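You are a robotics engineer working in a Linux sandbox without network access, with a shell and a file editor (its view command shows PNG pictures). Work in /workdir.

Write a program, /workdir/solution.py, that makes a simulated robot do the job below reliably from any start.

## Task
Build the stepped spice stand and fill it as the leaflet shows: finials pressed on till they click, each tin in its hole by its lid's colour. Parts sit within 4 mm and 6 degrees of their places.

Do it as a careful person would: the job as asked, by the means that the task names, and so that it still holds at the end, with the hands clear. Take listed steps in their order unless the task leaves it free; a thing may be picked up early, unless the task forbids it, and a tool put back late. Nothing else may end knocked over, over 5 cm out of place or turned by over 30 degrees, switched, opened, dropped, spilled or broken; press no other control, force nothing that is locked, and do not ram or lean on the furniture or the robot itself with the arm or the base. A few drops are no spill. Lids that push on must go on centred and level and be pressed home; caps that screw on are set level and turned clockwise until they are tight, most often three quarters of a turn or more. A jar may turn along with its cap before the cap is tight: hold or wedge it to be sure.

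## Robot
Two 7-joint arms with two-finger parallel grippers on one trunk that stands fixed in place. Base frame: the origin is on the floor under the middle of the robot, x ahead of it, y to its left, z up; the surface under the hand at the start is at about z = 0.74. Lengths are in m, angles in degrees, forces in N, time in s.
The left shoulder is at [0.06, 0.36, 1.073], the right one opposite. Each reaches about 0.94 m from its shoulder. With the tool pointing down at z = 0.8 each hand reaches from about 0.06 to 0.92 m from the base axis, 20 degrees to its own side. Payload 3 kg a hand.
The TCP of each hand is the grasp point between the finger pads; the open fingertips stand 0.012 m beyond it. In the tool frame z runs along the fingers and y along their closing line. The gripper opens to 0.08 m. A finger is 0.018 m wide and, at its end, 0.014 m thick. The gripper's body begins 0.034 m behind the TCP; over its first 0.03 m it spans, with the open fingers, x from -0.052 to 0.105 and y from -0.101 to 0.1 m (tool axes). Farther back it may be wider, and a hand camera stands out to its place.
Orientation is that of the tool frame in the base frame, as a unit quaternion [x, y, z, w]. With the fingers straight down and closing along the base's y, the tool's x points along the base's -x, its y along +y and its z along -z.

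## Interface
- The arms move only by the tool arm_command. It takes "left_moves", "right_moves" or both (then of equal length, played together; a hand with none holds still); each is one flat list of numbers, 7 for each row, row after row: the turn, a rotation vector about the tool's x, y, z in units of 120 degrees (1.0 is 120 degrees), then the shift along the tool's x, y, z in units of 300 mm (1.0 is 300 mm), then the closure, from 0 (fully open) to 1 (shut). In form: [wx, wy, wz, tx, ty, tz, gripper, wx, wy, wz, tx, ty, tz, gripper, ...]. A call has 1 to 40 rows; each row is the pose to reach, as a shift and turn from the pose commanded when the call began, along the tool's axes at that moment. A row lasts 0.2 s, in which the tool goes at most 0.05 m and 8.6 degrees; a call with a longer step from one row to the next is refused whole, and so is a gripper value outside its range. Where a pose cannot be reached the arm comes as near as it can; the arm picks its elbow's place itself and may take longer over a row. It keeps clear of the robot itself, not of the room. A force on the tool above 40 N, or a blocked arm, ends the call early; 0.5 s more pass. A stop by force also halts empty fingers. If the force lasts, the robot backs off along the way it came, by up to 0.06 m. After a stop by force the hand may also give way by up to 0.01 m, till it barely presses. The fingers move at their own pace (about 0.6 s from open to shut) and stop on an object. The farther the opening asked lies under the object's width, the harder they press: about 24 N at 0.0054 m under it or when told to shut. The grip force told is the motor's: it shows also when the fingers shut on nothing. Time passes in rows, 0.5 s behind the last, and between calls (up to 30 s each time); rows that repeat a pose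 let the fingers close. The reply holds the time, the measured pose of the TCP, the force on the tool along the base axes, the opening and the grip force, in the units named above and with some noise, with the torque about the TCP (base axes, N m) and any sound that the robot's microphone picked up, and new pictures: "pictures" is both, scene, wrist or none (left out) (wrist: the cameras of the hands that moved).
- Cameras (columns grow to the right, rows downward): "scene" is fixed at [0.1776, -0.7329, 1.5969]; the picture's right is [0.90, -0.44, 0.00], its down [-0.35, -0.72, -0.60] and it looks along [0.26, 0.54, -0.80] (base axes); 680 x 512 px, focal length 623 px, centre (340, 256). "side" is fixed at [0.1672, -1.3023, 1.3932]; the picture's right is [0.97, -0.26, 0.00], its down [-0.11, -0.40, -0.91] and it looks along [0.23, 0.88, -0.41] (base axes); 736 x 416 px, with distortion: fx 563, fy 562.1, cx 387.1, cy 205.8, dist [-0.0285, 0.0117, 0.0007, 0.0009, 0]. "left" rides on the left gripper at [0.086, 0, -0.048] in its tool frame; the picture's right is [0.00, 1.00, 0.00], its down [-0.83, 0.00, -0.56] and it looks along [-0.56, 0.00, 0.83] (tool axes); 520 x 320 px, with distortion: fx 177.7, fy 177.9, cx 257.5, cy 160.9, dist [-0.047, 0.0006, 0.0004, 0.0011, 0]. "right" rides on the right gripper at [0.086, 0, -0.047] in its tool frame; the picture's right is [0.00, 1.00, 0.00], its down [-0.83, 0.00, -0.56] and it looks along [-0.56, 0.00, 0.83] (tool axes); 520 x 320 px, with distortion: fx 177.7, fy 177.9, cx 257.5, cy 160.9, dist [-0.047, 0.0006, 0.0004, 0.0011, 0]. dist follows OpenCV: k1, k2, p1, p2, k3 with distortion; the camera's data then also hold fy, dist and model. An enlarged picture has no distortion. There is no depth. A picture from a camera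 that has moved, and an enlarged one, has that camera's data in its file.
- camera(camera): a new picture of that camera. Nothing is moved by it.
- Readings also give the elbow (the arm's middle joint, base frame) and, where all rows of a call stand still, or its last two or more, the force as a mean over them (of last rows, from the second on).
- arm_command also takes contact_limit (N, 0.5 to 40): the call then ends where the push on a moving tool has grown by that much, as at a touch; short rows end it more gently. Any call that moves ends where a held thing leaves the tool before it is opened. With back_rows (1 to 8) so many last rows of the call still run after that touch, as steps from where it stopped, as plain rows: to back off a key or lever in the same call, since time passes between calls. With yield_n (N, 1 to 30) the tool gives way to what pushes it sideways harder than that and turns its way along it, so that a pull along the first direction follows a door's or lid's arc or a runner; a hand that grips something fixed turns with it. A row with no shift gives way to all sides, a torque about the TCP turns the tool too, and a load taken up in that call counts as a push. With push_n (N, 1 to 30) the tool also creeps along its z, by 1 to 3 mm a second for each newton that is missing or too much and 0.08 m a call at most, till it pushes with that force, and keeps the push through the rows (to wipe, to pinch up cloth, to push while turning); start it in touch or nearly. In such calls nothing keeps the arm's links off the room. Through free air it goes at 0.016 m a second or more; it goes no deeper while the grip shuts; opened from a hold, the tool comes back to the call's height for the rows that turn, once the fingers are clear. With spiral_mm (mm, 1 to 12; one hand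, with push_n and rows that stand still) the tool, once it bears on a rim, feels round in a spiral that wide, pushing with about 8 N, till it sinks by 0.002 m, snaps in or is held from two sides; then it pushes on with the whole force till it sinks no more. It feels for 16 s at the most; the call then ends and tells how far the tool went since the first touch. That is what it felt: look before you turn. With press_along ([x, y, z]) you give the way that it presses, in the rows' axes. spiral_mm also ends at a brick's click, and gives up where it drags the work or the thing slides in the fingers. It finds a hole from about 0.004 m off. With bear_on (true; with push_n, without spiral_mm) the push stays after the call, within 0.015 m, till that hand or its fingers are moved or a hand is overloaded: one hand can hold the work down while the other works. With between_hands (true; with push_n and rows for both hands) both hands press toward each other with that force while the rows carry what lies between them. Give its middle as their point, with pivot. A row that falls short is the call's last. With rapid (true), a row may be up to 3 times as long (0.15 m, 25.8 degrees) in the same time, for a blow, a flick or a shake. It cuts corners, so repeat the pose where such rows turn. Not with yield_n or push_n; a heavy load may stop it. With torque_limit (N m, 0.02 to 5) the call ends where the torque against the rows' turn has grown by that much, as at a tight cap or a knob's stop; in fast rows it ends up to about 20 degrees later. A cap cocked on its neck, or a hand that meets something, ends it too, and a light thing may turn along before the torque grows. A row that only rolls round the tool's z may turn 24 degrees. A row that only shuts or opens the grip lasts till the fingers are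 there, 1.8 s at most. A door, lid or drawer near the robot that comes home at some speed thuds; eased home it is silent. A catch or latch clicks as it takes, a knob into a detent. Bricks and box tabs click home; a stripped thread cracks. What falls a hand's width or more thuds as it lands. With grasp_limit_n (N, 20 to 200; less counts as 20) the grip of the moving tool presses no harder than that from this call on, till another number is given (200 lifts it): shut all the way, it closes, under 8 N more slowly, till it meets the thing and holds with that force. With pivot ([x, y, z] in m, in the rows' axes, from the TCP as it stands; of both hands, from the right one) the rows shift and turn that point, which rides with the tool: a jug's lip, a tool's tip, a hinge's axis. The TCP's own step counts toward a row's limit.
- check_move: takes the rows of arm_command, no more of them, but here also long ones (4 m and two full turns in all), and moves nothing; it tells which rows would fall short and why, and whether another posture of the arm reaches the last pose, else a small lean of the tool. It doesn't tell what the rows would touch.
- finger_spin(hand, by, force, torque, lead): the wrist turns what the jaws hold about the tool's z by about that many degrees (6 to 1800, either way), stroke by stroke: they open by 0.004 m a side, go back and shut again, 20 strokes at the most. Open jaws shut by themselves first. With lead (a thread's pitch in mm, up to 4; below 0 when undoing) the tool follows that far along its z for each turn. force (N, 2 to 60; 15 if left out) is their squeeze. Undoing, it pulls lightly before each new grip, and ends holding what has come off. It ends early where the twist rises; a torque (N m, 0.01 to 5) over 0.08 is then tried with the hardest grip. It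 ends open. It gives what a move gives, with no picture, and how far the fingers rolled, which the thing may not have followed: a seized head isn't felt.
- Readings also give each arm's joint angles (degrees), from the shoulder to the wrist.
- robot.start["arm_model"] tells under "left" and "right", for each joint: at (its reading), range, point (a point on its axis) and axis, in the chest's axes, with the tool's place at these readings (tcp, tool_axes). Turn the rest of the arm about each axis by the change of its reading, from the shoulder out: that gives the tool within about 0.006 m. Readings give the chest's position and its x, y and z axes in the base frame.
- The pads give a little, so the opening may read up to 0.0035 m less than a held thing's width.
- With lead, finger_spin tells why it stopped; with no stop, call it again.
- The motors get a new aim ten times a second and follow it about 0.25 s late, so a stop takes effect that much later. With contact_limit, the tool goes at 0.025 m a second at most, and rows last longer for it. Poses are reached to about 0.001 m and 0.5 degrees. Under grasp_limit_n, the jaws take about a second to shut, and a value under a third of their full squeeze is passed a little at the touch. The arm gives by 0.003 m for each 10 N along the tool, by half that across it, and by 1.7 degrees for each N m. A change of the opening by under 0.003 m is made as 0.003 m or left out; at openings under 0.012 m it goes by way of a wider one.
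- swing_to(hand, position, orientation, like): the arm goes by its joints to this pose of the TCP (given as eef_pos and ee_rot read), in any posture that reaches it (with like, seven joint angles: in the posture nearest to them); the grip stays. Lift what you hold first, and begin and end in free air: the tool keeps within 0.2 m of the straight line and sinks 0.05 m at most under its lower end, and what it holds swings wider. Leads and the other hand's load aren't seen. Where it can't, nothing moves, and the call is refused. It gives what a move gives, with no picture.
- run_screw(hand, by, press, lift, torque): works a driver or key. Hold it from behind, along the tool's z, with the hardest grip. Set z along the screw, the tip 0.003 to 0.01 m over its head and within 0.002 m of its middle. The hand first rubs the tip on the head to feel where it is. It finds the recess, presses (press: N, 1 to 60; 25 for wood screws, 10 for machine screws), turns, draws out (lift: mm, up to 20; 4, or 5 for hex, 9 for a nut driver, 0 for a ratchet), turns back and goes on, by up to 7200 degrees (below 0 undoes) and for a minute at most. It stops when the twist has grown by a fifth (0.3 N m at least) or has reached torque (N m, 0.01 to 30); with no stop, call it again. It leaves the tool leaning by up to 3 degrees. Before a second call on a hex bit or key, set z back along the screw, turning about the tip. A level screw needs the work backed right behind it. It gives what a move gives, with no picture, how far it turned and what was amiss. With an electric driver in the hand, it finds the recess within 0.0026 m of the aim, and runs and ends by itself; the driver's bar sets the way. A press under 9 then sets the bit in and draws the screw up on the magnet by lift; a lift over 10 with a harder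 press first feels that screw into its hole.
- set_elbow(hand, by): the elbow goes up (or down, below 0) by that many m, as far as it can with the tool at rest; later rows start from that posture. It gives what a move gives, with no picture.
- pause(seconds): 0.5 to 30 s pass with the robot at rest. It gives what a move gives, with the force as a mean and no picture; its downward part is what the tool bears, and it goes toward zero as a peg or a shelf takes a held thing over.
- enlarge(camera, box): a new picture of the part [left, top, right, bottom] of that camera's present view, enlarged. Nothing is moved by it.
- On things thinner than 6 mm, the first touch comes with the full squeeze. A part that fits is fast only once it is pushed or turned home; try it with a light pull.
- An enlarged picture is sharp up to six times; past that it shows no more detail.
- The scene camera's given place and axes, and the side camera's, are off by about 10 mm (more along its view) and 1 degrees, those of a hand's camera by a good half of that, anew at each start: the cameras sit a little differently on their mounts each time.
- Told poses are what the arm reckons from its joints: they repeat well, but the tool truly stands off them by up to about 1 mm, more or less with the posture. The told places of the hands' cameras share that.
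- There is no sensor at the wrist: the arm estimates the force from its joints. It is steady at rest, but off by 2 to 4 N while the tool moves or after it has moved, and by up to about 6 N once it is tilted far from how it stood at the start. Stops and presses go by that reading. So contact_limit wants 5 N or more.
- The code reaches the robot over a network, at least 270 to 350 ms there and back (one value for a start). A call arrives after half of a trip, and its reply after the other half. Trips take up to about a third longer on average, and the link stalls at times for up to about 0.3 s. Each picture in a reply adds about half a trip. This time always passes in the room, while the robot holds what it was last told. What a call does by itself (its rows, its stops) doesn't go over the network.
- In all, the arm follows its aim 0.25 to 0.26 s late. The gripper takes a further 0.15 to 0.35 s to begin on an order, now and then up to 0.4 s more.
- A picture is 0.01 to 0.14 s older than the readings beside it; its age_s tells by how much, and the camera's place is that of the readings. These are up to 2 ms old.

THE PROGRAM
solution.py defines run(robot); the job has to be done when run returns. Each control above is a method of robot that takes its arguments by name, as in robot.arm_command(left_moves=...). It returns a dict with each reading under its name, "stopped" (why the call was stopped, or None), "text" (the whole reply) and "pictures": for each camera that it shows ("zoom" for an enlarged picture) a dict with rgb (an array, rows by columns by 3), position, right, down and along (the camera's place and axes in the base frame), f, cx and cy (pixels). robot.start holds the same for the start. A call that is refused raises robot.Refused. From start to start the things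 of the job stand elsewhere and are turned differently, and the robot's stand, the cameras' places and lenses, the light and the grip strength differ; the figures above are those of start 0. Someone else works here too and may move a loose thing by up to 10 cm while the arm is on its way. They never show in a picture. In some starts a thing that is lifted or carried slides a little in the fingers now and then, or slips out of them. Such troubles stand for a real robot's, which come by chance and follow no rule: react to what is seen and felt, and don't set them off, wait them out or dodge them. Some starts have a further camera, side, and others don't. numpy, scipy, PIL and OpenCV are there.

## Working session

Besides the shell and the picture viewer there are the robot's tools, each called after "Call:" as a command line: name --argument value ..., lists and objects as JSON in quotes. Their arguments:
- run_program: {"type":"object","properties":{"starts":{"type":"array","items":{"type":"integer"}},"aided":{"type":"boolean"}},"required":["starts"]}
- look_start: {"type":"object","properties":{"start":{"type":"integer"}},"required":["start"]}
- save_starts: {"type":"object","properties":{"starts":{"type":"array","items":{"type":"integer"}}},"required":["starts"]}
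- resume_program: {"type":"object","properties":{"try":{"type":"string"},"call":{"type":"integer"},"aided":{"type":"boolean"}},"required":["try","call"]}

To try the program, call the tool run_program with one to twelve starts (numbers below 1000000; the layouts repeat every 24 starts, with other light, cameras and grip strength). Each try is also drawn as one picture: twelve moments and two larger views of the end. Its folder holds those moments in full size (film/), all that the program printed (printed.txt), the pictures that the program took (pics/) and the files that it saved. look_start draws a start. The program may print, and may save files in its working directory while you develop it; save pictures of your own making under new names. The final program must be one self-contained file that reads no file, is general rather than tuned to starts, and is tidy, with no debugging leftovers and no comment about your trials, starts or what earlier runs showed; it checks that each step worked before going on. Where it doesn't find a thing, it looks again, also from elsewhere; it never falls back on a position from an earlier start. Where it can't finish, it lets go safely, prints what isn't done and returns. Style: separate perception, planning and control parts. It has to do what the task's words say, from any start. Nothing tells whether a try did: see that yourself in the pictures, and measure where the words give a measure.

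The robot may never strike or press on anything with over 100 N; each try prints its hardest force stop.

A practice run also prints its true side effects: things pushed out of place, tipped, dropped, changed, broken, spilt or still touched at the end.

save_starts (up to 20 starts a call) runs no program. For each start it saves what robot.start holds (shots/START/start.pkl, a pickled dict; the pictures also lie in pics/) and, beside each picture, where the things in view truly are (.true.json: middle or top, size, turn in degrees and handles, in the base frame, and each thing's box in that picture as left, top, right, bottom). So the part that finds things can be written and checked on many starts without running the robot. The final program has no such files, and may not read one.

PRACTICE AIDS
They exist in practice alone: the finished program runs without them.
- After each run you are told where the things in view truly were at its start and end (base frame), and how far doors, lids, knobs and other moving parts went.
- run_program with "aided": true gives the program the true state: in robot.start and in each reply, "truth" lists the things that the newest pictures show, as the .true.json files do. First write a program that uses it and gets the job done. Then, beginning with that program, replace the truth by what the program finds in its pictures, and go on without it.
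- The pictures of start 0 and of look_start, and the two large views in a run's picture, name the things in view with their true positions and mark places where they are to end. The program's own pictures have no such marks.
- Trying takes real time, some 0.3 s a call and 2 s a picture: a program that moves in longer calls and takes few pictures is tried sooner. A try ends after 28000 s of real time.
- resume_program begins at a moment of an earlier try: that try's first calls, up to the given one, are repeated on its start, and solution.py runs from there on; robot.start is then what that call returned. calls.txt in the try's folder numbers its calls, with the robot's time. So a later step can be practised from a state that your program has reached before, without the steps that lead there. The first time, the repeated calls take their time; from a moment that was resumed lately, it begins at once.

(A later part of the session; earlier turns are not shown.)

View /tmp/a.png

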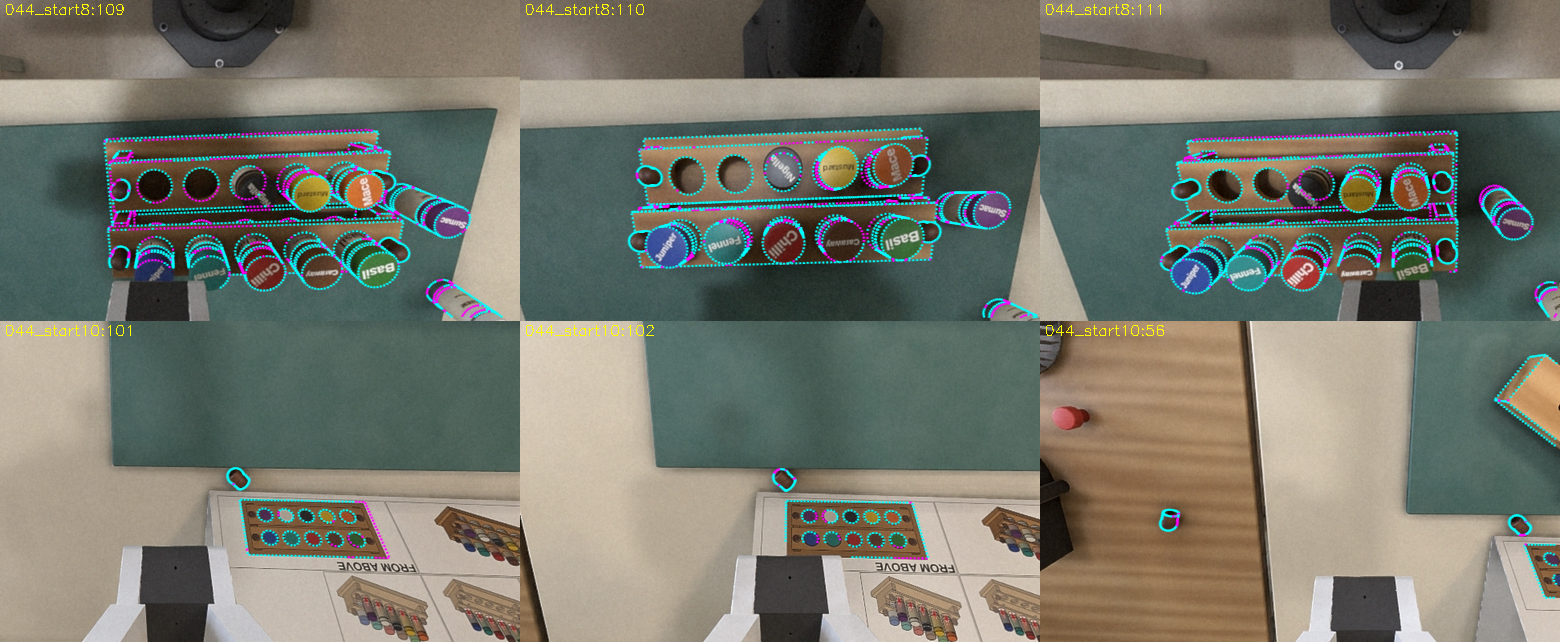

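```bash
cd /workdir/dev; wc -l src/*.py; cat src/00_geometry.py src/10_models.py
```

```text
   103 src/00_geometry.py
   270 src/10_models.py
   210 src/20_vision.py
   386 src/30_search.py
   399 src/40_planning.py
   179 src/50_control.py
   464 src/60_job.py
  2011 total
"""Build the stepped spice stand and fill it as its leaflet shows.

The file has six parts: geometry, models of the things, perception, planning, control and the job.
Poses are 4 x 4 matrices in the base frame; lengths are in metres and angles in degrees.
"""
from contextlib import suppress
from dataclasses import dataclass, field, replace
from functools import cache, cached_property
from itertools import compress, islice, pairwise, product

import cv2
import numpy as np
from scipy.optimize import linear_sum_assignment
from scipy.spatial import KDTree
from scipy.spatial.transform import Rotation

# ======================================================================================
# Geometry
# ======================================================================================

MM = 0.001
UP = np.array([0.0, 0.0, 1.0])


def frame(position=(0, 0, 0), rotation=None):
    pose = np.eye(4)
    pose[:3, 3] = position
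    if rotation is not None:
        pose[:3, :3] = rotation
    return pose


def shift(x=0.0, y=0.0, z=0.0):
    return frame((x, y, z))


def turn(x=0.0, y=0.0, z=0.0):
    """The pose that turns by the rotation vector (x, y, z)."""
    return frame(rotation=Rotation.from_rotvec([x, y, z], degrees=True).as_matrix())


def inverse(pose):
    return np.linalg.inv(pose)


def transform(pose, points):
    return np.asarray(points) @ pose[:3, :3].T + pose[:3, 3]


def place_of(pose):
    return pose[:3, 3]


def turn_vector(pose):
    return Rotation.from_matrix(pose[:3, :3]).as_rotvec(degrees=True)


def norm(vectors):
    return np.linalg.norm(vectors, axis=-1)


def unit(vectors):
    return vectors / np.maximum(norm(vectors), 1e-12)[..., None]


def wrap(angle, period=360.0):
    return (angle + period / 2) % period - period / 2


def bearing(vector):
    return float(np.degrees(np.arctan2(vector[1], vector[0])))


def angle_between(a, b):
    return float(np.degrees(np.arccos(np.clip(unit(a) @ unit(b), -1, 1))))


def swing(a, b):
    """The least turn that takes direction a to direction b."""
    return turn(*unit(np.cross(a, b)) * angle_between(a, b))


def lean_of(pose):
    return angle_between(pose[:3, 2], UP)


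def heading_of(pose):
    """The turn about the vertical that remains once the pose is set level."""
    return bearing((swing(pose[:3, 2], UP) @ pose)[:3, 0])


def pose_gap(a, b):
    """Distance and angle between two poses."""
    return norm(place_of(a) - place_of(b)), norm(turn_vector(inverse(a) @ b))


FINGERS_DOWN = turn(y=180)


def tool_pose(position, heading, tilt=0.0):
    """Fingers down, the hand's camera looking towards `heading`; `tilt` raises the camera's side."""
    return frame(position) @ turn(z=heading) @ turn(y=tilt) @ FINGERS_DOWN


# ======================================================================================
# Models of the things (their figures in millimetres)
# ======================================================================================

def spaced(low, high, step):
    """The middles of equal pieces of a span, none longer than `step`."""
    count = max(1, int(np.ceil((high - low) / step)))
    return low + (np.arange(count) + 0.5) * (high - low) / count


def outline(x0, x1, y0, y1, z):
    corners = [(x0, y0, z), (x1, y0, z), (x1, y1, z), (x0, y1, z)]
    return list(zip(corners, corners[1:] + corners[:1]))


def box_edges(x0, x1, y0, y1, z0, z1):
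    uprights = [((x, y, z0), (x, y, z1)) for x in (x0, x1) for y in (y0, y1)]
    return outline(x0, x1, y0, y1, z0) + outline(x0, x1, y0, y1, z1) + uprights


class Shape:
    """A rigid thing: the solids that it fills and the edges that a camera sees on it.

    boxes and slots: (x0, x1, y0, y1, z0, z1); rods and bores: upright (x, y, radius, z0, z1);
    balls: (z, radius); lines: pairs of points; rings: level circles (x, y, z, radius).
    `period` is the turn about z after which it looks the same, 0 for a round thing.
    `skin` names its colour, which it has all over or within the box `patch`.
    """

    def __init__(self, name, skin, period, boxes=(), rods=(), balls=(), slots=(), bores=(), lines=(), rings=(),
                 step=4.0, patch=(-999, 999) * 3):
        self.name, self.skin, self.period, self.step = name, skin, period, step * MM
        self.boxes, self.rods, self.balls, self.slots, self.bores, self.lines, self.rings, self.patch = (
            np.array(items, float) * MM for items in (boxes, rods, balls, slots, bores, lines, rings, patch))
        ends = [(b[0::2], b[1::2]) for b in self.boxes]
        ends += [((x - r, y - r, z0), (x + r, y + r, z1)) for x, y, r, z0, z1 in self.rods]
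        ends += [((-r, -r, z - r), (r, r, z + r)) for z, r in self.balls]
        self.low, self.high = np.min(ends, axis=(0, 1)), np.max(ends, axis=(0, 1))
        self.middle = (self.low + self.high) / 2
        self.radius = norm(self.high - self.low) / 2
        self.corners = np.array(list(product(*zip(self.low, self.high))))
        self.box_corners = np.array([corner for low, high in ends for corner in product(*zip(low, high))])

    @cached_property
    def creases(self):
        """Points and directions along the edges that don't depend on the viewpoint."""
        points, ways = [np.empty((0, 3))], [np.empty((0, 3))]
        for a, b in self.lines:
            along = spaced(0, norm(b - a), self.step)[:, None]
            points.append(a + along * unit(b - a))
            ways.append(np.tile(unit(b - a), (len(along), 1)))
        for x, y, z, r in self.rings:
            t = spaced(0, 2 * np.pi, min(self.step / r, 0.5))
            points.append(np.c_[x + r * np.cos(t), y + r * np.sin(t), np.full(len(t), z)])
            ways.append(np.c_[-np.sin(t), np.cos(t), 0 * t])
        return np.vstack(points), np.vstack(ways)

    def contour(self, eye):
        """Points and directions along all edges and outlines as seen from `eye`, hidden or not."""
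        points, ways = [self.creases[0]], [self.creases[1]]
        for x, y, r, z0, z1 in self.rods:
            offset = eye[:2] - (x, y)
            if norm(offset) > 1.5 * r:
                z = spaced(z0, z1, min(self.step, 2.5 * MM))
                for t in np.radians(bearing(offset)) + np.arccos(r / norm(offset)) * np.array([1, -1]):
                    points.append(np.c_[0 * z + x + r * np.cos(t), 0 * z + y + r * np.sin(t), z])
                    ways.append(np.tile(UP, (len(z), 1)))
        for z, r in self.balls:
            sight = eye - z * UP
            near = min(r / norm(sight), 0.9)
            a = unit(np.cross(sight, [0.3, 0.9, 0.1]))
            b = np.cross(unit(sight), a)
            t = spaced(0, 2 * np.pi, self.step / r)[:, None]
            rim = z * UP + r * near * unit(sight) + r * np.sqrt(1 - near ** 2) * (np.cos(t) * a + np.sin(t) * b)
            free = ~self.hides(rim, 2 * rim - eye, 0.3 * MM)
            points.append(rim[free])
            ways.append((np.cos(t) * b - np.sin(t) * a)[free])
        return np.vstack(points), np.vstack(ways)

    @cached_property
    def surface(self):
        """Points spread over the outside."""
        step, points = 1.5 * self.step, []
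        for box in self.boxes:
            spans = [spaced(box[2 * i], box[2 * i + 1], step) for i in range(3)]
            for i in range(3):
                points += product(*spans[:i], box[2 * i:2 * i + 2], *spans[i + 1:])
        for x, y, r, z0, z1 in self.rods:
            circle = [(np.cos(t), np.sin(t)) for t in spaced(0, 2 * np.pi, min(step / r, 1.0))]
            points += [(x + r * c, y + r * s, z) for c, s in circle for z in spaced(z0, z1, step)]
            points += [(x + k * r * c, y + k * r * s, z) for c, s in circle for k in (0.4, 0.8) for z in (z0, z1)]
        for z, r in self.balls:
            points += list(z * UP + r * unit(np.array(list(product(spaced(-1, 1, 0.5), repeat=3)))))
        points = np.array(points)
        return points[np.abs(self.distance(points)) < 0.2 * MM]

    @cached_property
    def bulk(self):
        """Points over the outside and, at half height, inside."""
        core = np.vstack([self.surface[::4] * (1, 1, 0) + self.middle * UP, self.middle])
        return np.vstack([self.surface, core[self.distance(core) < -3 * MM]])

    @cached_property
    def skin_points(self):
        points = self.surface[((self.surface >= self.patch[0::2]) & (self.surface <= self.patch[1::2])).all(axis=1)]
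        return np.random.default_rng(0).permutation(points)[:300]

    def distance(self, points):
        """Signed distance of points from the solid, below zero inside."""
        def outside(excess):
            return norm(np.maximum(excess, 0)) + np.minimum(excess.max(axis=1), 0)

        def from_box(box):
            return outside(np.maximum(box[0::2] - points, points - box[1::2]))

        def from_rod(rod):
            x, y, r, z0, z1 = rod
            return outside(np.c_[norm(points[:, :2] - (x, y)) - r, np.maximum(z0 - points[:, 2], points[:, 2] - z1)])

        solids = [*map(from_box, self.boxes), *map(from_rod, self.rods)]
        solids += [norm(points - z * UP) - r for z, r in self.balls]
        hollows = [*map(from_box, self.slots), *map(from_rod, self.bores)]
        return np.max([np.min(solids, axis=0)] + [-gap for gap in hollows], axis=0)

    def hides(self, points, eye, shrink):
        """Which points lie behind the solid, taken `shrink` smaller all round, as seen from `eye`."""
        rays = eye - points + 1e-12
        hidden = np.zeros(len(points), bool)

        def crosses(enter, leave):
            return (enter < leave) & (leave > 0) & (enter < 1)

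        def through_round(offset, ray, r):
            a, b = (ray * ray).sum(axis=1), (offset * ray).sum(axis=1)
            root = np.sqrt(np.maximum(b * b - a * ((offset * offset).sum(axis=1) - r * r), 0))
            return (-b - root) / a, (-b + root) / a

        for box in self.boxes:
            t0, t1 = (box[0::2] + shrink - points) / rays, (box[1::2] - shrink - points) / rays
            hidden |= crosses(np.minimum(t0, t1).max(axis=1), np.maximum(t0, t1).min(axis=1))
        for x, y, r, z0, z1 in self.rods:
            enter, leave = through_round(points[:, :2] - (x, y), rays[:, :2], r - shrink)
            t0, t1 = (z0 + shrink - points[:, 2]) / rays[:, 2], (z1 - shrink - points[:, 2]) / rays[:, 2]
            hidden |= crosses(np.maximum(enter, np.minimum(t0, t1)), np.minimum(leave, np.maximum(t0, t1)))
        for z, r in self.balls:
            hidden |= crosses(*through_round(points - z * UP, rays, r - shrink))
        return hidden


# The stand's frame: origin under the plinth's middle, x towards the high step, y along the rails.
PLINTH_TOP, SLOT_FLOOR, SLOT_Y, ROW_X, RISER_PIN_Y, RISER_PIN = 20, 8, 137, 31, 76.5, 14
LOW_STEP, HIGH_STEP, SIDE_PIN, RISER_HEIGHT, RAIL_HEIGHT, TIN_HEIGHT = 42, 77, 18, 35, 9, 80
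HOLE_YS = (102, 51, 0, -51, -102)
FINIAL_BALL, FINIAL_HEIGHT, TIN_RADIUS = 14, 23.5, 18.3
TABLE_Z, MAT_Z, FINGERTIPS = 0.740, 0.752, 0.012

PLINTH = Shape(
    "plinth", "wood", 360,
    boxes=[(-75, 75, -160, 160, 0, PLINTH_TOP)],
    rods=[(ROW_X, y, 4, PLINTH_TOP, PLINTH_TOP + RISER_PIN) for y in (-RISER_PIN_Y, RISER_PIN_Y)],
    slots=[(-62.8, 62.8, y - 8.8, y + 8.8, SLOT_FLOOR, 50) for y in (-SLOT_Y, SLOT_Y)],
    lines=box_edges(-75, 75, -160, 160, 0, PLINTH_TOP)
    + [line for y in (-SLOT_Y, SLOT_Y) for line in outline(-62.8, 62.8, y - 8.8, y + 8.8, PLINTH_TOP)],
    rings=[(ROW_X, y, PLINTH_TOP + RISER_PIN - 0.3, 3.8) for y in (-RISER_PIN_Y, RISER_PIN_Y)], step=5)

SIDE = Shape(
    "stepped side", "wood", 360,
    boxes=[(-62, 62, -8, 8, 0, LOW_STEP), (0, 62, -8, 8, 0, HIGH_STEP)],
    rods=[(-ROW_X, 0, 4, LOW_STEP, LOW_STEP + SIDE_PIN), (ROW_X, 0, 4, HIGH_STEP, HIGH_STEP + SIDE_PIN)],
    lines=outline(-61.8, 61.8, -8, 8, 0) + outline(-61.8, 0, -8, 8, LOW_STEP) + outline(0, 61.8, -8, 8, HIGH_STEP)
    + [((x, y, z0), (x, y, z1)) for y in (-8, 8)
       for x, z0, z1 in ((-61.8, 0, LOW_STEP), (0, LOW_STEP, HIGH_STEP), (61.8, 0, HIGH_STEP))],
    rings=[(-ROW_X, 0, LOW_STEP + SIDE_PIN - 0.4, 3.9), (ROW_X, 0, HIGH_STEP + SIDE_PIN - 0.4, 3.9)], step=3)

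RISER = Shape(
    "riser block", "wood", 180,
    boxes=[(-28, 28, -126, 126, 0, RISER_HEIGHT)],
    bores=[(0, y, 4.6, -20, 60) for y in (-RISER_PIN_Y, RISER_PIN_Y)],
    lines=box_edges(-28, 28, -126, 126, 0, RISER_HEIGHT),
    rings=[(0, y, z, 4.6) for y in (-RISER_PIN_Y, RISER_PIN_Y) for z in (0, RISER_HEIGHT)])

RAIL_HOLES = [(y, 19) for y in HOLE_YS] + [(-SLOT_Y, 4.55), (SLOT_Y, 4.55)]
RAIL = Shape(
    "holed rail", "wood", 180,
    boxes=[(-28, 28, -149, 149, 0, RAIL_HEIGHT)],
    bores=[(0, y, r, -30, 40) for y, r in RAIL_HOLES],
    lines=box_edges(-28, 28, -149, 149, 0, RAIL_HEIGHT),
    rings=[(0, y, z, r) for y, r in RAIL_HOLES for z in (0, RAIL_HEIGHT)])

FINIAL = Shape(
    "finial", "dark wood", 0,
    rods=[(0, 0, 8.7, 0, 10)], balls=[(FINIAL_BALL, 9.5)], rings=[(0, 0, 0, 8.7)], step=1.5,
    patch=(-10, 10, -10, 10, 19, 30))

TIN = Shape(
    "tin", "label", 0,
    rods=[(0, 0, 18.2, 0, TIN_HEIGHT)],
    rings=[(0, 0, 0.2, 17.95), (0, 0, 79.8, 18.05)] + [(0, 0, z, TIN_RADIUS) for z in (12.6, 17.5, 54.5, 62.6, 65.7)],
    step=3, patch=(-20, 20, -20, 20, 19, 53))

# The leaflet's frame lies in the middle of its picture of the stand from above, which is drawn to this scale.
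DRAWN = 0.457
LEAFLET = Shape(
    "leaflet", "wood", 360,
    boxes=[(-48, 249, -109, 311, -7, 0)],
    lines=outline(*DRAWN * np.array([-75, 75, -160, 160]), 0),
    rings=[(DRAWN * x, DRAWN * y, 0, DRAWN * TIN_RADIUS) for x in (-ROW_X, ROW_X) for y in HOLE_YS],
    step=4, patch=(-32, 32, -71, 71, -1, 1))


@dataclass(eq=False)
class Thing:
    shape: Shape
    pose: np.ndarray
    colour: str = ""

    @property
    def name(self):
        return f"{self.colour} {self.shape.name}".strip()

    @property
    def middle(self):
        return transform(self.pose, self.shape.middle)

    @property
    def corners(self):
        return transform(self.pose, self.shape.corners)

    @property
    def surface(self):
        return transform(self.pose, self.shape.surface)

    def distance(self, points):
        return self.shape.distance(transform(inverse(self.pose), points))

    def hides(self, points, eye, shrink):
        back = inverse(self.pose)
        return self.shape.hides(transform(back, points), transform(back, eye), shrink)

    def near(self, other):
        """Whether the two are close enough that they might touch."""
        return norm(self.middle - other.middle) < self.shape.radius + other.shape.radius

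    def lies_over(self, other):
        """Whether some of this thing is in the other or above it."""
        return self is not other and other.hides(self.surface, other.middle - 100 * UP, 3 * MM).any()


@cache
def gripper_shape(opening_mm, whole):
    """The hand in its tool frame: body and fingers and, if `whole`, also plug, camera and wrist."""
    boxes = [(-22, 22, -103, 103, -45, -34), (-31, 31, -104, 104, -125, -45)]
    if whole:
        boxes += [(-55, -30, -17, 17, -100, -40), (68, 110, -16, 16, -82, -36), (30, 70, -8, 8, -105, -70),
                  (-48, 48, -48, 48, -230, -105)]
    for x, inner, outer, z0, z1 in ((9, 0, 15, -6, 12), (10, 0, 20, -12, -6), (12, 8, 27, -34, -12)):
        a, b = opening_mm / 2 + inner, opening_mm / 2 + outer
        boxes += [(-x, x, a, b, z0, z1), (-x, x, -b, -a, z0, z1)]
    return Shape("gripper", "", 360, boxes=boxes)


def gripper(pose, opening, whole=True):
    return Thing(gripper_shape(round(opening / MM), whole), pose)


# The forearm's end: z along the axis of the sixth joint, whose housing stands out to one side, x towards the elbow.
FOREARM = Shape("forearm", "", 360, rods=[(0, 0, 55, -56, 125)], boxes=[(0, 150, -40, 40, -40, 125)])
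UPPER_ARM_LENGTH, FOREARM_LENGTH, FOREARM_KINK, WRIST_BACK, WRIST_ASIDE = 0.3266, 0.3928, 12.1, 0.207, 0.088
```

```bash
cd /workdir/dev; cat src/30_search.py
```

```text
# ======================================================================================
# Perception: finding things, their colours and the ground
# ======================================================================================

# Tints of the things' skins, each with its spread, of the tins' lids, and of the plinth's top.
SKINS = {
    "wood": ((0.27, -0.41, 4.6), (0.2, 0.22, 1.8)),
    "dark wood": ((0.27, -0.19, 4.1), (0.21, 0.2, 0.8)),
    "label": ((0.08, -0.16, 4.9), (0.15, 0.17, 1.2)),
    "mat": ((-0.27, -0.06, 4.3), (0.17, 0.17, 1.2)),
}
LIDS = {
    "black": (0.01, -0.04, 4.15), "blue": (-0.13, 0.37, 4.6), "brown": (0.22, -0.19, 4.5), "green": (-0.44, -0.6, 4.2),
    "orange": (0.56, -0.56, 4.6), "purple": (0.35, 0.37, 4.5), "red": (0.73, -0.09, 4.6), "teal": (-0.75, -0.08, 4.4),
    "white": (0.03, -0.07, 5.15), "yellow": (0.18, -1.15, 4.8),
}
PLINTH_TINT = (0.26, -0.355, 4.85)
CELL, LAYER, WAYS = 2.5 * MM, 6 * MM, 12
LIKELY, SURE = 0.5, 0.68

# The ways in which a thing may rest, on level ground or propped up, each with the span of headings that differ.
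# The usual way comes first.
RESTS = {
    PLINTH: [(frame(), 180)],
    SIDE: [(turn(x=lean), 360) for lean in (0, 90, -90, 108, -108, 75, -75)],
    RISER: [(frame(), 180), (turn(y=14), 360), (turn(y=90), 180), (turn(x=10), 360)],
    RAIL: [(frame(), 180), (turn(x=16), 360)],
    FINIAL: [(frame(), 0), (turn(x=88), 360)],
    TIN: [(frame(), 0)] + [(turn(x=lean), 360) for lean in (90, 68, 45, 22)],
    LEAFLET: [(turn(y=-60), 90)],
}

# A fit may stick this far from the truth: a rail's by a hole or two, a finial's at an edge nearby.
NEAR_MISSES = {RAIL: [(0, y) for y in HOLE_YS], FINIAL: [(0, 0), (4, 0), (-4, 0), (0, 4), (0, -4)]}


def likeness(tints, skin):
    middle, spread = SKINS[skin]
    return 1 / (1 + norm((tints - np.float32(middle)) / np.float32(spread)) ** 6)


def tints_on(points, thing, views, others):
    """The tints that the views show at those of a thing's points that they see."""
    tints = [np.empty((0, 3))]
    for view in views:
        if len(seen := points[view.sees(points, thing, others)]):
            tints.append(view.eye.tint(view.sample(view.smooth, view.project(seen)[0])))
    return np.vstack(tints)


def colour_cast(plinth, views):
    """By how much the views show the plinth's top redder and bluer than it is."""
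    top = PLINTH.surface[(PLINTH.surface[:, 2] > (PLINTH_TOP - 0.1) * MM) & (abs(PLINTH.surface[:, 1]) < 0.1)]
    tint = np.median(tints_on(transform(plinth.pose, top), plinth, views, []), axis=0)
    return tuple((tint - PLINTH_TINT) * (1, 1, 0))


def tin_tint(tin, views, others, low=67, high=81):
    """The colour of a tin between two heights, at first that of its lid; None if too little of it shows."""
    points = TIN.surface[(TIN.surface[:, 2] > low * MM) & (TIN.surface[:, 2] < high * MM)]
    tints = tints_on(transform(tin.pose, points), tin, views, others)
    return np.median(tints, axis=0) if len(tints) > 5 else None


def colour_misses(tints, colours):
    """How far each tint (rows) is from each lid's colour (columns), which the light may make paler or deeper."""
    tints, lids = np.reshape(tints, (-1, 1, 3)), np.reshape([LIDS[colour] for colour in colours], (-1, 3))
    return np.min([norm((tints - lids * (depth, depth, 1)) * (1, 1, 0.4)) + 0.3 * abs(depth - 1)
                   for depth in (0.7, 1, 1.3)], axis=0)


def name_colours(tints, colours):
    """A different colour for each tint, the likeliest all in all, and how far each is from its colour."""
    misses = colour_misses(tints, colours)
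    rows, columns = linear_sum_assignment(misses ** 2)
    return [colours[k] for k in columns], misses[rows, columns]


def credit(thing, views, others):
    """From 0 to 1, how well the pictures bear a thing out by its edges and by its skin or its lid."""
    support, count = edge_support([thing], views, others)
    tints = tints_on(transform(thing.pose, thing.shape.skin_points), thing, views, others)
    skin = min(1.0, 2 * (likeness(tints, thing.shape.skin).sum() + 2) / (len(tints) + 2))
    lid = tin_tint(thing, views, others) if thing.colour else None
    if lid is not None and colour_misses(lid, [thing.colour]) < 0.5:
        skin = 1.0
    return support * skin * min(1.0, count / 12)


def overlap(a, b):
    """How deep two things lie in one another."""
    if not a.near(b):
        return 0.0
    gaps = (one.distance(transform(other.pose, other.shape.bulk)).min() for one, other in ((a, b), (b, a)))
    return max(0.0, -min(gaps))


@cache
def stencil(shape, rest):
    """A resting thing seen from above: its pose, points on its edges with their bearings, points on its skin."""
    thing = Thing(shape, RESTS[shape][rest][0] @ frame(-shape.creases[0].mean(axis=0)))
    thing.pose = shift(z=-thing.surface[:, 2].min()) @ thing.pose
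    eye = np.array([0.001, 0.002, 10.0])
    points, ways = shape.contour(transform(inverse(thing.pose), eye))
    points, ways = transform(thing.pose, points), ways @ thing.pose[:3, :3].T
    gaps = points[None] - points[:, None]
    covered = ((norm(gaps[..., :2]) < 0.7 * shape.step + 0.8 * MM) & (gaps[..., 2] > 4 * MM)).any(axis=1)
    keep = ~covered & ~thing.hides(points, eye, 0.4 * MM) & (abs(ways[:, 2]) < 0.8)
    points, bearings = points[keep], np.degrees(np.arctan2(ways[keep, 1], ways[keep, 0]))
    skin = transform(thing.pose, shape.skin_points)
    skin = skin[~thing.hides(skin + MM * UP, eye, 0.1 * MM) & (thing.distance(skin + MM * UP) > 0.3 * MM)]
    few = np.random.default_rng(0).permutation(len(points))[:64]
    return thing.pose, points[few], bearings[few], skin[:20]


class TopView:
    """Several views laid over each other on level planes, where whatever lies in a plane comes out sharp."""

    def __init__(self, views, middle, half, ignored=()):
        self.views, self.masks, self.layers = views, [view.mask(ignored) for view in views], {}
        self.middle, self.half, self.close = np.array(middle), np.array(half), max(half) < 0.3
        spans = [np.arange(m - h, m + h, CELL) for m, h in zip(middle, half)]
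        self.grid = np.stack(np.meshgrid(*spans, indexing="ij"), axis=-1)

    def covers(self, point, margin):
        return (abs(point[:2] - self.middle) < self.half - margin).all()

    def pictures(self, z):
        """Each view's colours and tints on the plane at height z, and where it sees that plane."""
        for view, mask in zip(self.views, self.masks):
            pixels, _, within = view.project(np.dstack([self.grid, np.full(self.grid.shape[:2], z)]))
            seen = cv2.erode((within & (view.sample(mask, pixels) == 0)).astype(np.uint8), np.ones((3, 3)))
            rgb = view.sample(view.coarse, pixels)
            yield rgb, view.eye.tint(rgb), seen.astype(np.float32)

    def layer(self, z):
        """Maps of the plane nearest to z: one for each bearing of an edge, one for each skin, all in per cent."""
        level = round(z / LAYER)
        if level not in self.layers:
            sums, weight = 0.0, 0.3
            for rgb, tints, seen in self.pictures(level * LAYER):
                gx, gy = (cv2.Sobel(np.log(rgb + 10), -1, dy, 1 - dy, ksize=3, scale=1 / 8) for dy in (0, 1))
                xx, yy, xy = (gx * gx).sum(axis=2), (gy * gy).sum(axis=2), (gx * gy).sum(axis=2)
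                ridge = (xx + yy) / (cv2.dilate(xx + yy, np.ones((5, 5))) + 1e-6)
                maps = [np.sqrt(ridge) * part / (xx + yy + 0.012) for part in (yy - xx, -2 * xy)]
                sums = sums + seen * np.array(maps + [likeness(tints, skin) for skin in SKINS])
                weight = weight + seen
            cos, sin, *skins = 100 * sums / weight
            edges = [np.int8(np.round(cos * np.cos(t) + sin * np.sin(t))) for t in np.arange(WAYS) * 2 * np.pi / WAYS]
            self.layers[level] = edges, dict(zip(SKINS, np.int8(np.round(skins))))
        return self.layers[level]

    def gather(self, maps, offsets):
        """The mean of the maps, each read at its offset from every cell."""
        total, size = np.zeros(self.grid.shape[:2], np.int16), self.grid.shape[:2]
        for source, cells in zip(maps, np.round(offsets[:, :2] / CELL).astype(int)):
            into = tuple(slice(max(0, -c), max(0, n - max(0, c))) for c, n in zip(cells, size))
            total[into] += source[tuple(slice(max(0, c), max(0, n + min(0, c))) for c, n in zip(cells, size))]
        return total / np.float32(100 * len(offsets))

    def guesses(self, shape, rest, ground, most):
        """The likeliest poses, with their scores, of a thing that rests so at the height `ground`."""
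        pose, points, bearings, skin = stencil(shape, rest)
        span = RESTS[shape][rest][1]
        headings = spaced(-span / 2, span / 2, min(np.degrees(1.6 * CELL / norm(points[:, :2]).max()), 15))
        best, which = np.zeros(self.grid.shape[:2], np.float32), np.zeros(self.grid.shape[:2])
        lengthwise = abs(wrap(bearings, 180)) < 45
        for heading in headings:
            ways = np.round((bearings + heading) * WAYS / 180).astype(int) % WAYS
            maps = [self.layer(ground + p[2])[0][k] for p, k in zip(points, ways)]
            offsets = transform(turn(z=heading), points)
            along, across = (self.gather(compress(maps, part), offsets[part]) for part in (lengthwise, ~lengthwise))
            if shape.period:
                score = across + (along - across) * lengthwise.mean()
            else:  # both have to show, or any long edge would pass for a lying tin
                score = np.sqrt(np.maximum(along, 0) * np.maximum(across, 0))
            if len(skin):
                maps = [self.layer(ground + p[2])[1][shape.skin] for p in skin]
                score *= 0.2 + 0.8 * self.gather(maps, transform(turn(z=heading), skin))
            which[score > best] = heading
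            best = np.maximum(best, score)
        peaks = np.argwhere((best == cv2.dilate(best, np.ones((7, 7)))) & (best > 0.08))
        peaks = sorted(map(tuple, peaks), key=lambda cell: -best[cell])[:most]
        return [(best[cell], shift(*self.grid[cell], ground) @ turn(z=which[cell]) @ pose) for cell in peaks]


def find_mat(views, middle, half):
    """The mat, as the rectangle round all that has its colour."""
    top = TopView(views, middle, half)
    green = (top.layer(MAT_Z)[1]["mat"] > 45).astype(np.uint8)
    count, labels, sizes, _ = cv2.connectedComponentsWithStats(cv2.morphologyEx(green, cv2.MORPH_OPEN, np.ones((2, 2))))
    if count < 2:
        return None
    areas = sizes[1:, cv2.CC_STAT_AREA]
    points = top.grid[np.isin(labels, 1 + np.flatnonzero(areas > 0.04 * areas.max()))]
    (x, y), (a, b), heading = cv2.minAreaRect((points / MM).astype(np.float32))
    shape = Shape("mat", "mat", 180, boxes=[(-a / 2, a / 2, -b / 2, b / 2, (TABLE_Z - MAT_Z) / MM, 0)])
    return Thing(shape, shift(x * MM, y * MM, MAT_Z) @ turn(z=heading))


def read_leaflet(leaflet, views):
    """The lids' colours in the leaflet's picture, back row first, each row from the left; None if unclear."""
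    ring = np.array([(np.cos(t), np.sin(t), 0) for t in range(8)]) * 10
    tints = []
    for x, y in product((ROW_X, -ROW_X), HOLE_YS):
        seen = tints_on(transform(leaflet.pose, (ring + (x, y, 0)) * DRAWN * MM), leaflet, views, [])
        if not len(seen):
            return None
        tints.append(np.median(seen, axis=0))
    colours, misses = name_colours(tints, list(LIDS))
    return colours if misses.max() < 0.6 else None


class Scene:
    """What is known of the things on the table. `stand` holds the plinth and what is seated on it."""

    KIT = {PLINTH: 1, LEAFLET: 1, RAIL: 2, SIDE: 2, RISER: 1, TIN: 10, FINIAL: 4}
    PARTS = (RAIL, SIDE, RISER, TIN, FINIAL)

    def __init__(self):
        self.things, self.stand, self.mat = [], [], None

    def others(self, *things):
        return [other for other in self.things if other not in things]

    def loose(self, *shapes):
        return [thing for thing in self.others(*self.stand) if thing.shape in shapes]

    def missing(self, shape):
        return self.KIT[shape] - sum(thing.shape is shape for thing in self.things)

    def inside_mat(self, points):
        """How far within the mat's edge points lie, seen from above."""
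        local = transform(inverse(self.mat.pose), np.atleast_2d(points))
        return (self.mat.shape.high[:2] - abs(local[:, :2])).min(axis=1)

    def beneath(self, thing):
        """The parts that a part lies over."""
        if thing.shape not in self.PARTS:
            return []
        return [other for other in self.others(*self.loose(LEAFLET)) if thing.near(other) and thing.lies_over(other)]

    def grounds(self, top):
        """The heights at which a thing may rest: on the mat, on the table and, in a close view, on other things."""
        near = [thing for thing in self.others(*self.loose(LEAFLET)) if top.covers(thing.middle, -thing.shape.radius)]
        summit = max((thing.corners[:, 2].max() for thing in near if top.close), default=MAT_Z)
        return [MAT_Z, TABLE_Z, *np.arange(MAT_Z + 9 * MM, summit + 4 * MM, 9 * MM)]

    def may_rest(self, thing, ground):
        if any(leaflet.hides(thing.middle[None], thing.middle + (-1, 0, 1), 0.0)[0] for leaflet in self.loose(LEAFLET)):
            return False
        if ground > MAT_Z:
            return any(other.distance(thing.surface - 6 * MM * UP).min() < 0 for other in self.beneath(thing))
        if self.mat is None:
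            return ground == MAT_Z
        inside = self.inside_mat(thing.middle)[0]
        return inside > -12 * MM if ground == MAT_Z else inside < 8 * MM

    def looseness(self, thing):
        """How freely a resting thing may move in a fit: it is level unless it lies on the mat's edge or a thing."""
        inside = self.inside_mat(thing.corners) if self.mat else np.ones(1)
        level = inside.min() > 0 or inside.max() < 0 or (thing.shape.period == 0 and lean_of(thing.pose) < 20)
        if thing not in self.stand:
            level &= not self.beneath(thing)
        return (6, 6, 0.7, 0.3, 0.3, 5) if level else (6, 6, 5, 8, 8, 5)

    def settle(self, thing, views, blur):
        """Fit a resting thing to the views, and tell how well they bear it out."""
        fit([Group([thing], self.looseness(thing))], views, self.things, blur)
        return credit(thing, views, self.things)

    def weigh(self, thing, views, blur):
        """The best of a guess and of what it is easily mistaken for, with its worth.

        A guess is worth less if it is mostly hidden, or lies over other things, whose edges might pass for its own.
        """
        def worth_of(twin):
            worth = self.settle(twin, views, blur)
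            if self.beneath(twin):
                worth *= 0.65 if twin.shape is FINIAL else 0.8
            shown, whole = (edge_support([twin], views, others)[1] for others in (self.things, []))
            return worth * min(1.0, shown / (0.45 * whole + 1))

        def best(poses):
            twins = [Thing(thing.shape, pose) for pose in poses]
            return max(((worth_of(twin), twin) for twin in twins), key=lambda pair: pair[0])

        poses = [thing.pose]
        if thing.shape in (SIDE, PLINTH):
            poses.append(frame(thing.middle) @ turn(z=180) @ frame(-thing.middle) @ thing.pose)
        elif thing.shape.period == 0 and lean_of(thing.pose) > 40:
            poses.append(thing.pose @ shift(z=thing.shape.high[2]) @ turn(x=180))
        worth, thing = best(poses)
        for _ in range(2):
            if thing.shape in NEAR_MISSES and 0.25 < worth < 0.8:
                worth, thing = best(thing.pose @ shift(x * MM, y * MM) for x, y in NEAR_MISSES[thing.shape])
        return worth, thing

    def fit_held(self, thing, tool, views, blur):
        """Fit a held thing, which may have slid down between the pads, and tell how well its edges match."""
        best, held = (-1.0, thing.pose), thing.pose
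        for slide in (0, 6, 12, 18):
            if best[0] < SURE:
                thing.pose = shift(z=-slide * MM) @ held
                fit([Group([thing], (3, 0.7, 1.5 + slide / 4, 0.7, 4, 0.7), tool)], views, self.things, blur)
                support = edge_support([thing], views, self.things)[0] - slide / 200
                best = max(best, (support, thing.pose), key=lambda pair: pair[0])
        support, thing.pose = best
        return support

    def has_room(self, thing, slack=3.5 * MM):
        """Whether a thing is clear of the others. Tins have twice the slack, as they give way in their holes."""
        return all(overlap(thing, other) < slack * (1 + (thing.shape is other.shape is TIN)) for other in self.things)

    def guesses(self, shape, rest, top):
        """Where the top view may show a missing thing that rests so, the likeliest place first."""
        grounds = self.grounds(top) if self.missing(shape) else []
        scored = [(score, pose, ground) for ground in grounds for score, pose in top.guesses(shape, rest, ground, 70)]
        for _, pose, ground in sorted(scored, key=lambda guess: -guess[0]):
            if self.has_room(guess := Thing(shape, pose), 4.4 * MM) and self.may_rest(guess, ground):
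                yield guess

    def find(self, shape, top, blur=3 * MM):
        """Add those things of a shape that are missing and that the top view shows."""
        doubtful = []
        for rest in range(len(RESTS[shape])):
            patience = len(doubtful) + (24 if top.close else 4 + self.missing(shape))
            for guess in self.guesses(shape, rest, top):
                worth, thing = self.weigh(guess, top.views, blur)
                if worth > SURE and self.has_room(thing):
                    self.things.append(thing)
                else:
                    doubtful.append((worth, thing))
                if len(doubtful) >= patience or not self.missing(shape):
                    break
        for worth, thing in sorted(doubtful, key=lambda pair: -pair[0]):
            if self.missing(shape) and worth > LIKELY and self.has_room(thing):
                self.things.append(thing)

    def review(self, top):
        """Fit the stand and the loose things in a top view anew, and forget those that have gone."""
        if top.covers(self.stand[0].middle, -0.05):
            self.refind_stand(top)
        for thing in self.loose(*self.PARTS):
            if top.covers(thing.middle, 0.03) and self.settle(thing, top.views, 2 * MM) < LIKELY:
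                self.things.remove(thing)

    def refind_stand(self, top):
        """Fit the stand where it was or, if it isn't there, wherever the top view shows a plinth."""
        def tried_at(pose):
            parts = [Thing(thing.shape, pose @ inverse(self.stand[0].pose) @ thing.pose) for thing in self.stand]
            fit([Group(parts, (6, 6, 0.3, 0.05, 0.05, 3))], top.views, self.others(*self.stand), 3 * MM)
            return edge_support(parts, top.views, parts + self.others(*self.stand))[0], parts

        trials = [tried_at(self.stand[0].pose)]
        if trials[0][0] < SURE:
            guesses = top.guesses(PLINTH, 0, MAT_Z, 3)
            trials += [tried_at(pose @ turn(z=flip)) for _, pose in guesses for flip in (0, 180)]
        support, parts = max(trials, key=lambda trial: trial[0])
        if support > LIKELY:
            for thing, part in zip(self.stand, parts):
                thing.pose = part.pose

    def confirm_colour(self, tin, views):
        """Whether a close view bears out a tin's colour; if not, it swaps colours with the tin that had its own.

        The lid's top may glare, so its side is used, set against the cream label in the same light.
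        """
        lid, label = (tin_tint(tin, views, self.things, *span) for span in ((67, 79), (20, 52)))
        if lid is None or label is None:
            return True
        tins = self.loose(TIN)
        misses = colour_misses(lid - label + SKINS["label"][0], [other.colour for other in tins])[0]
        best = tins[np.argmin(misses - [0.25 * (other is tin) for other in tins])]
        tin.colour, best.colour = best.colour, tin.colour
        return best is tin

    def name_tins(self, views):
        """Give the tins that have no colour yet one of those that are left; forget those that fit none."""
        tints = {tin: tin_tint(tin, views, self.things) for tin in self.loose(TIN) if not tin.colour}
        seen = [tin for tin in tints if tints[tin] is not None]
        left = [colour for colour in LIDS if all(thing.colour != colour for thing in self.things)]
        for tin, colour, miss in zip(seen, *name_colours([tints[tin] for tin in seen], left)):
            tin.colour = colour if miss < 0.45 else ""
        self.things = [thing for thing in self.things if thing.colour or thing.shape is not TIN]
```

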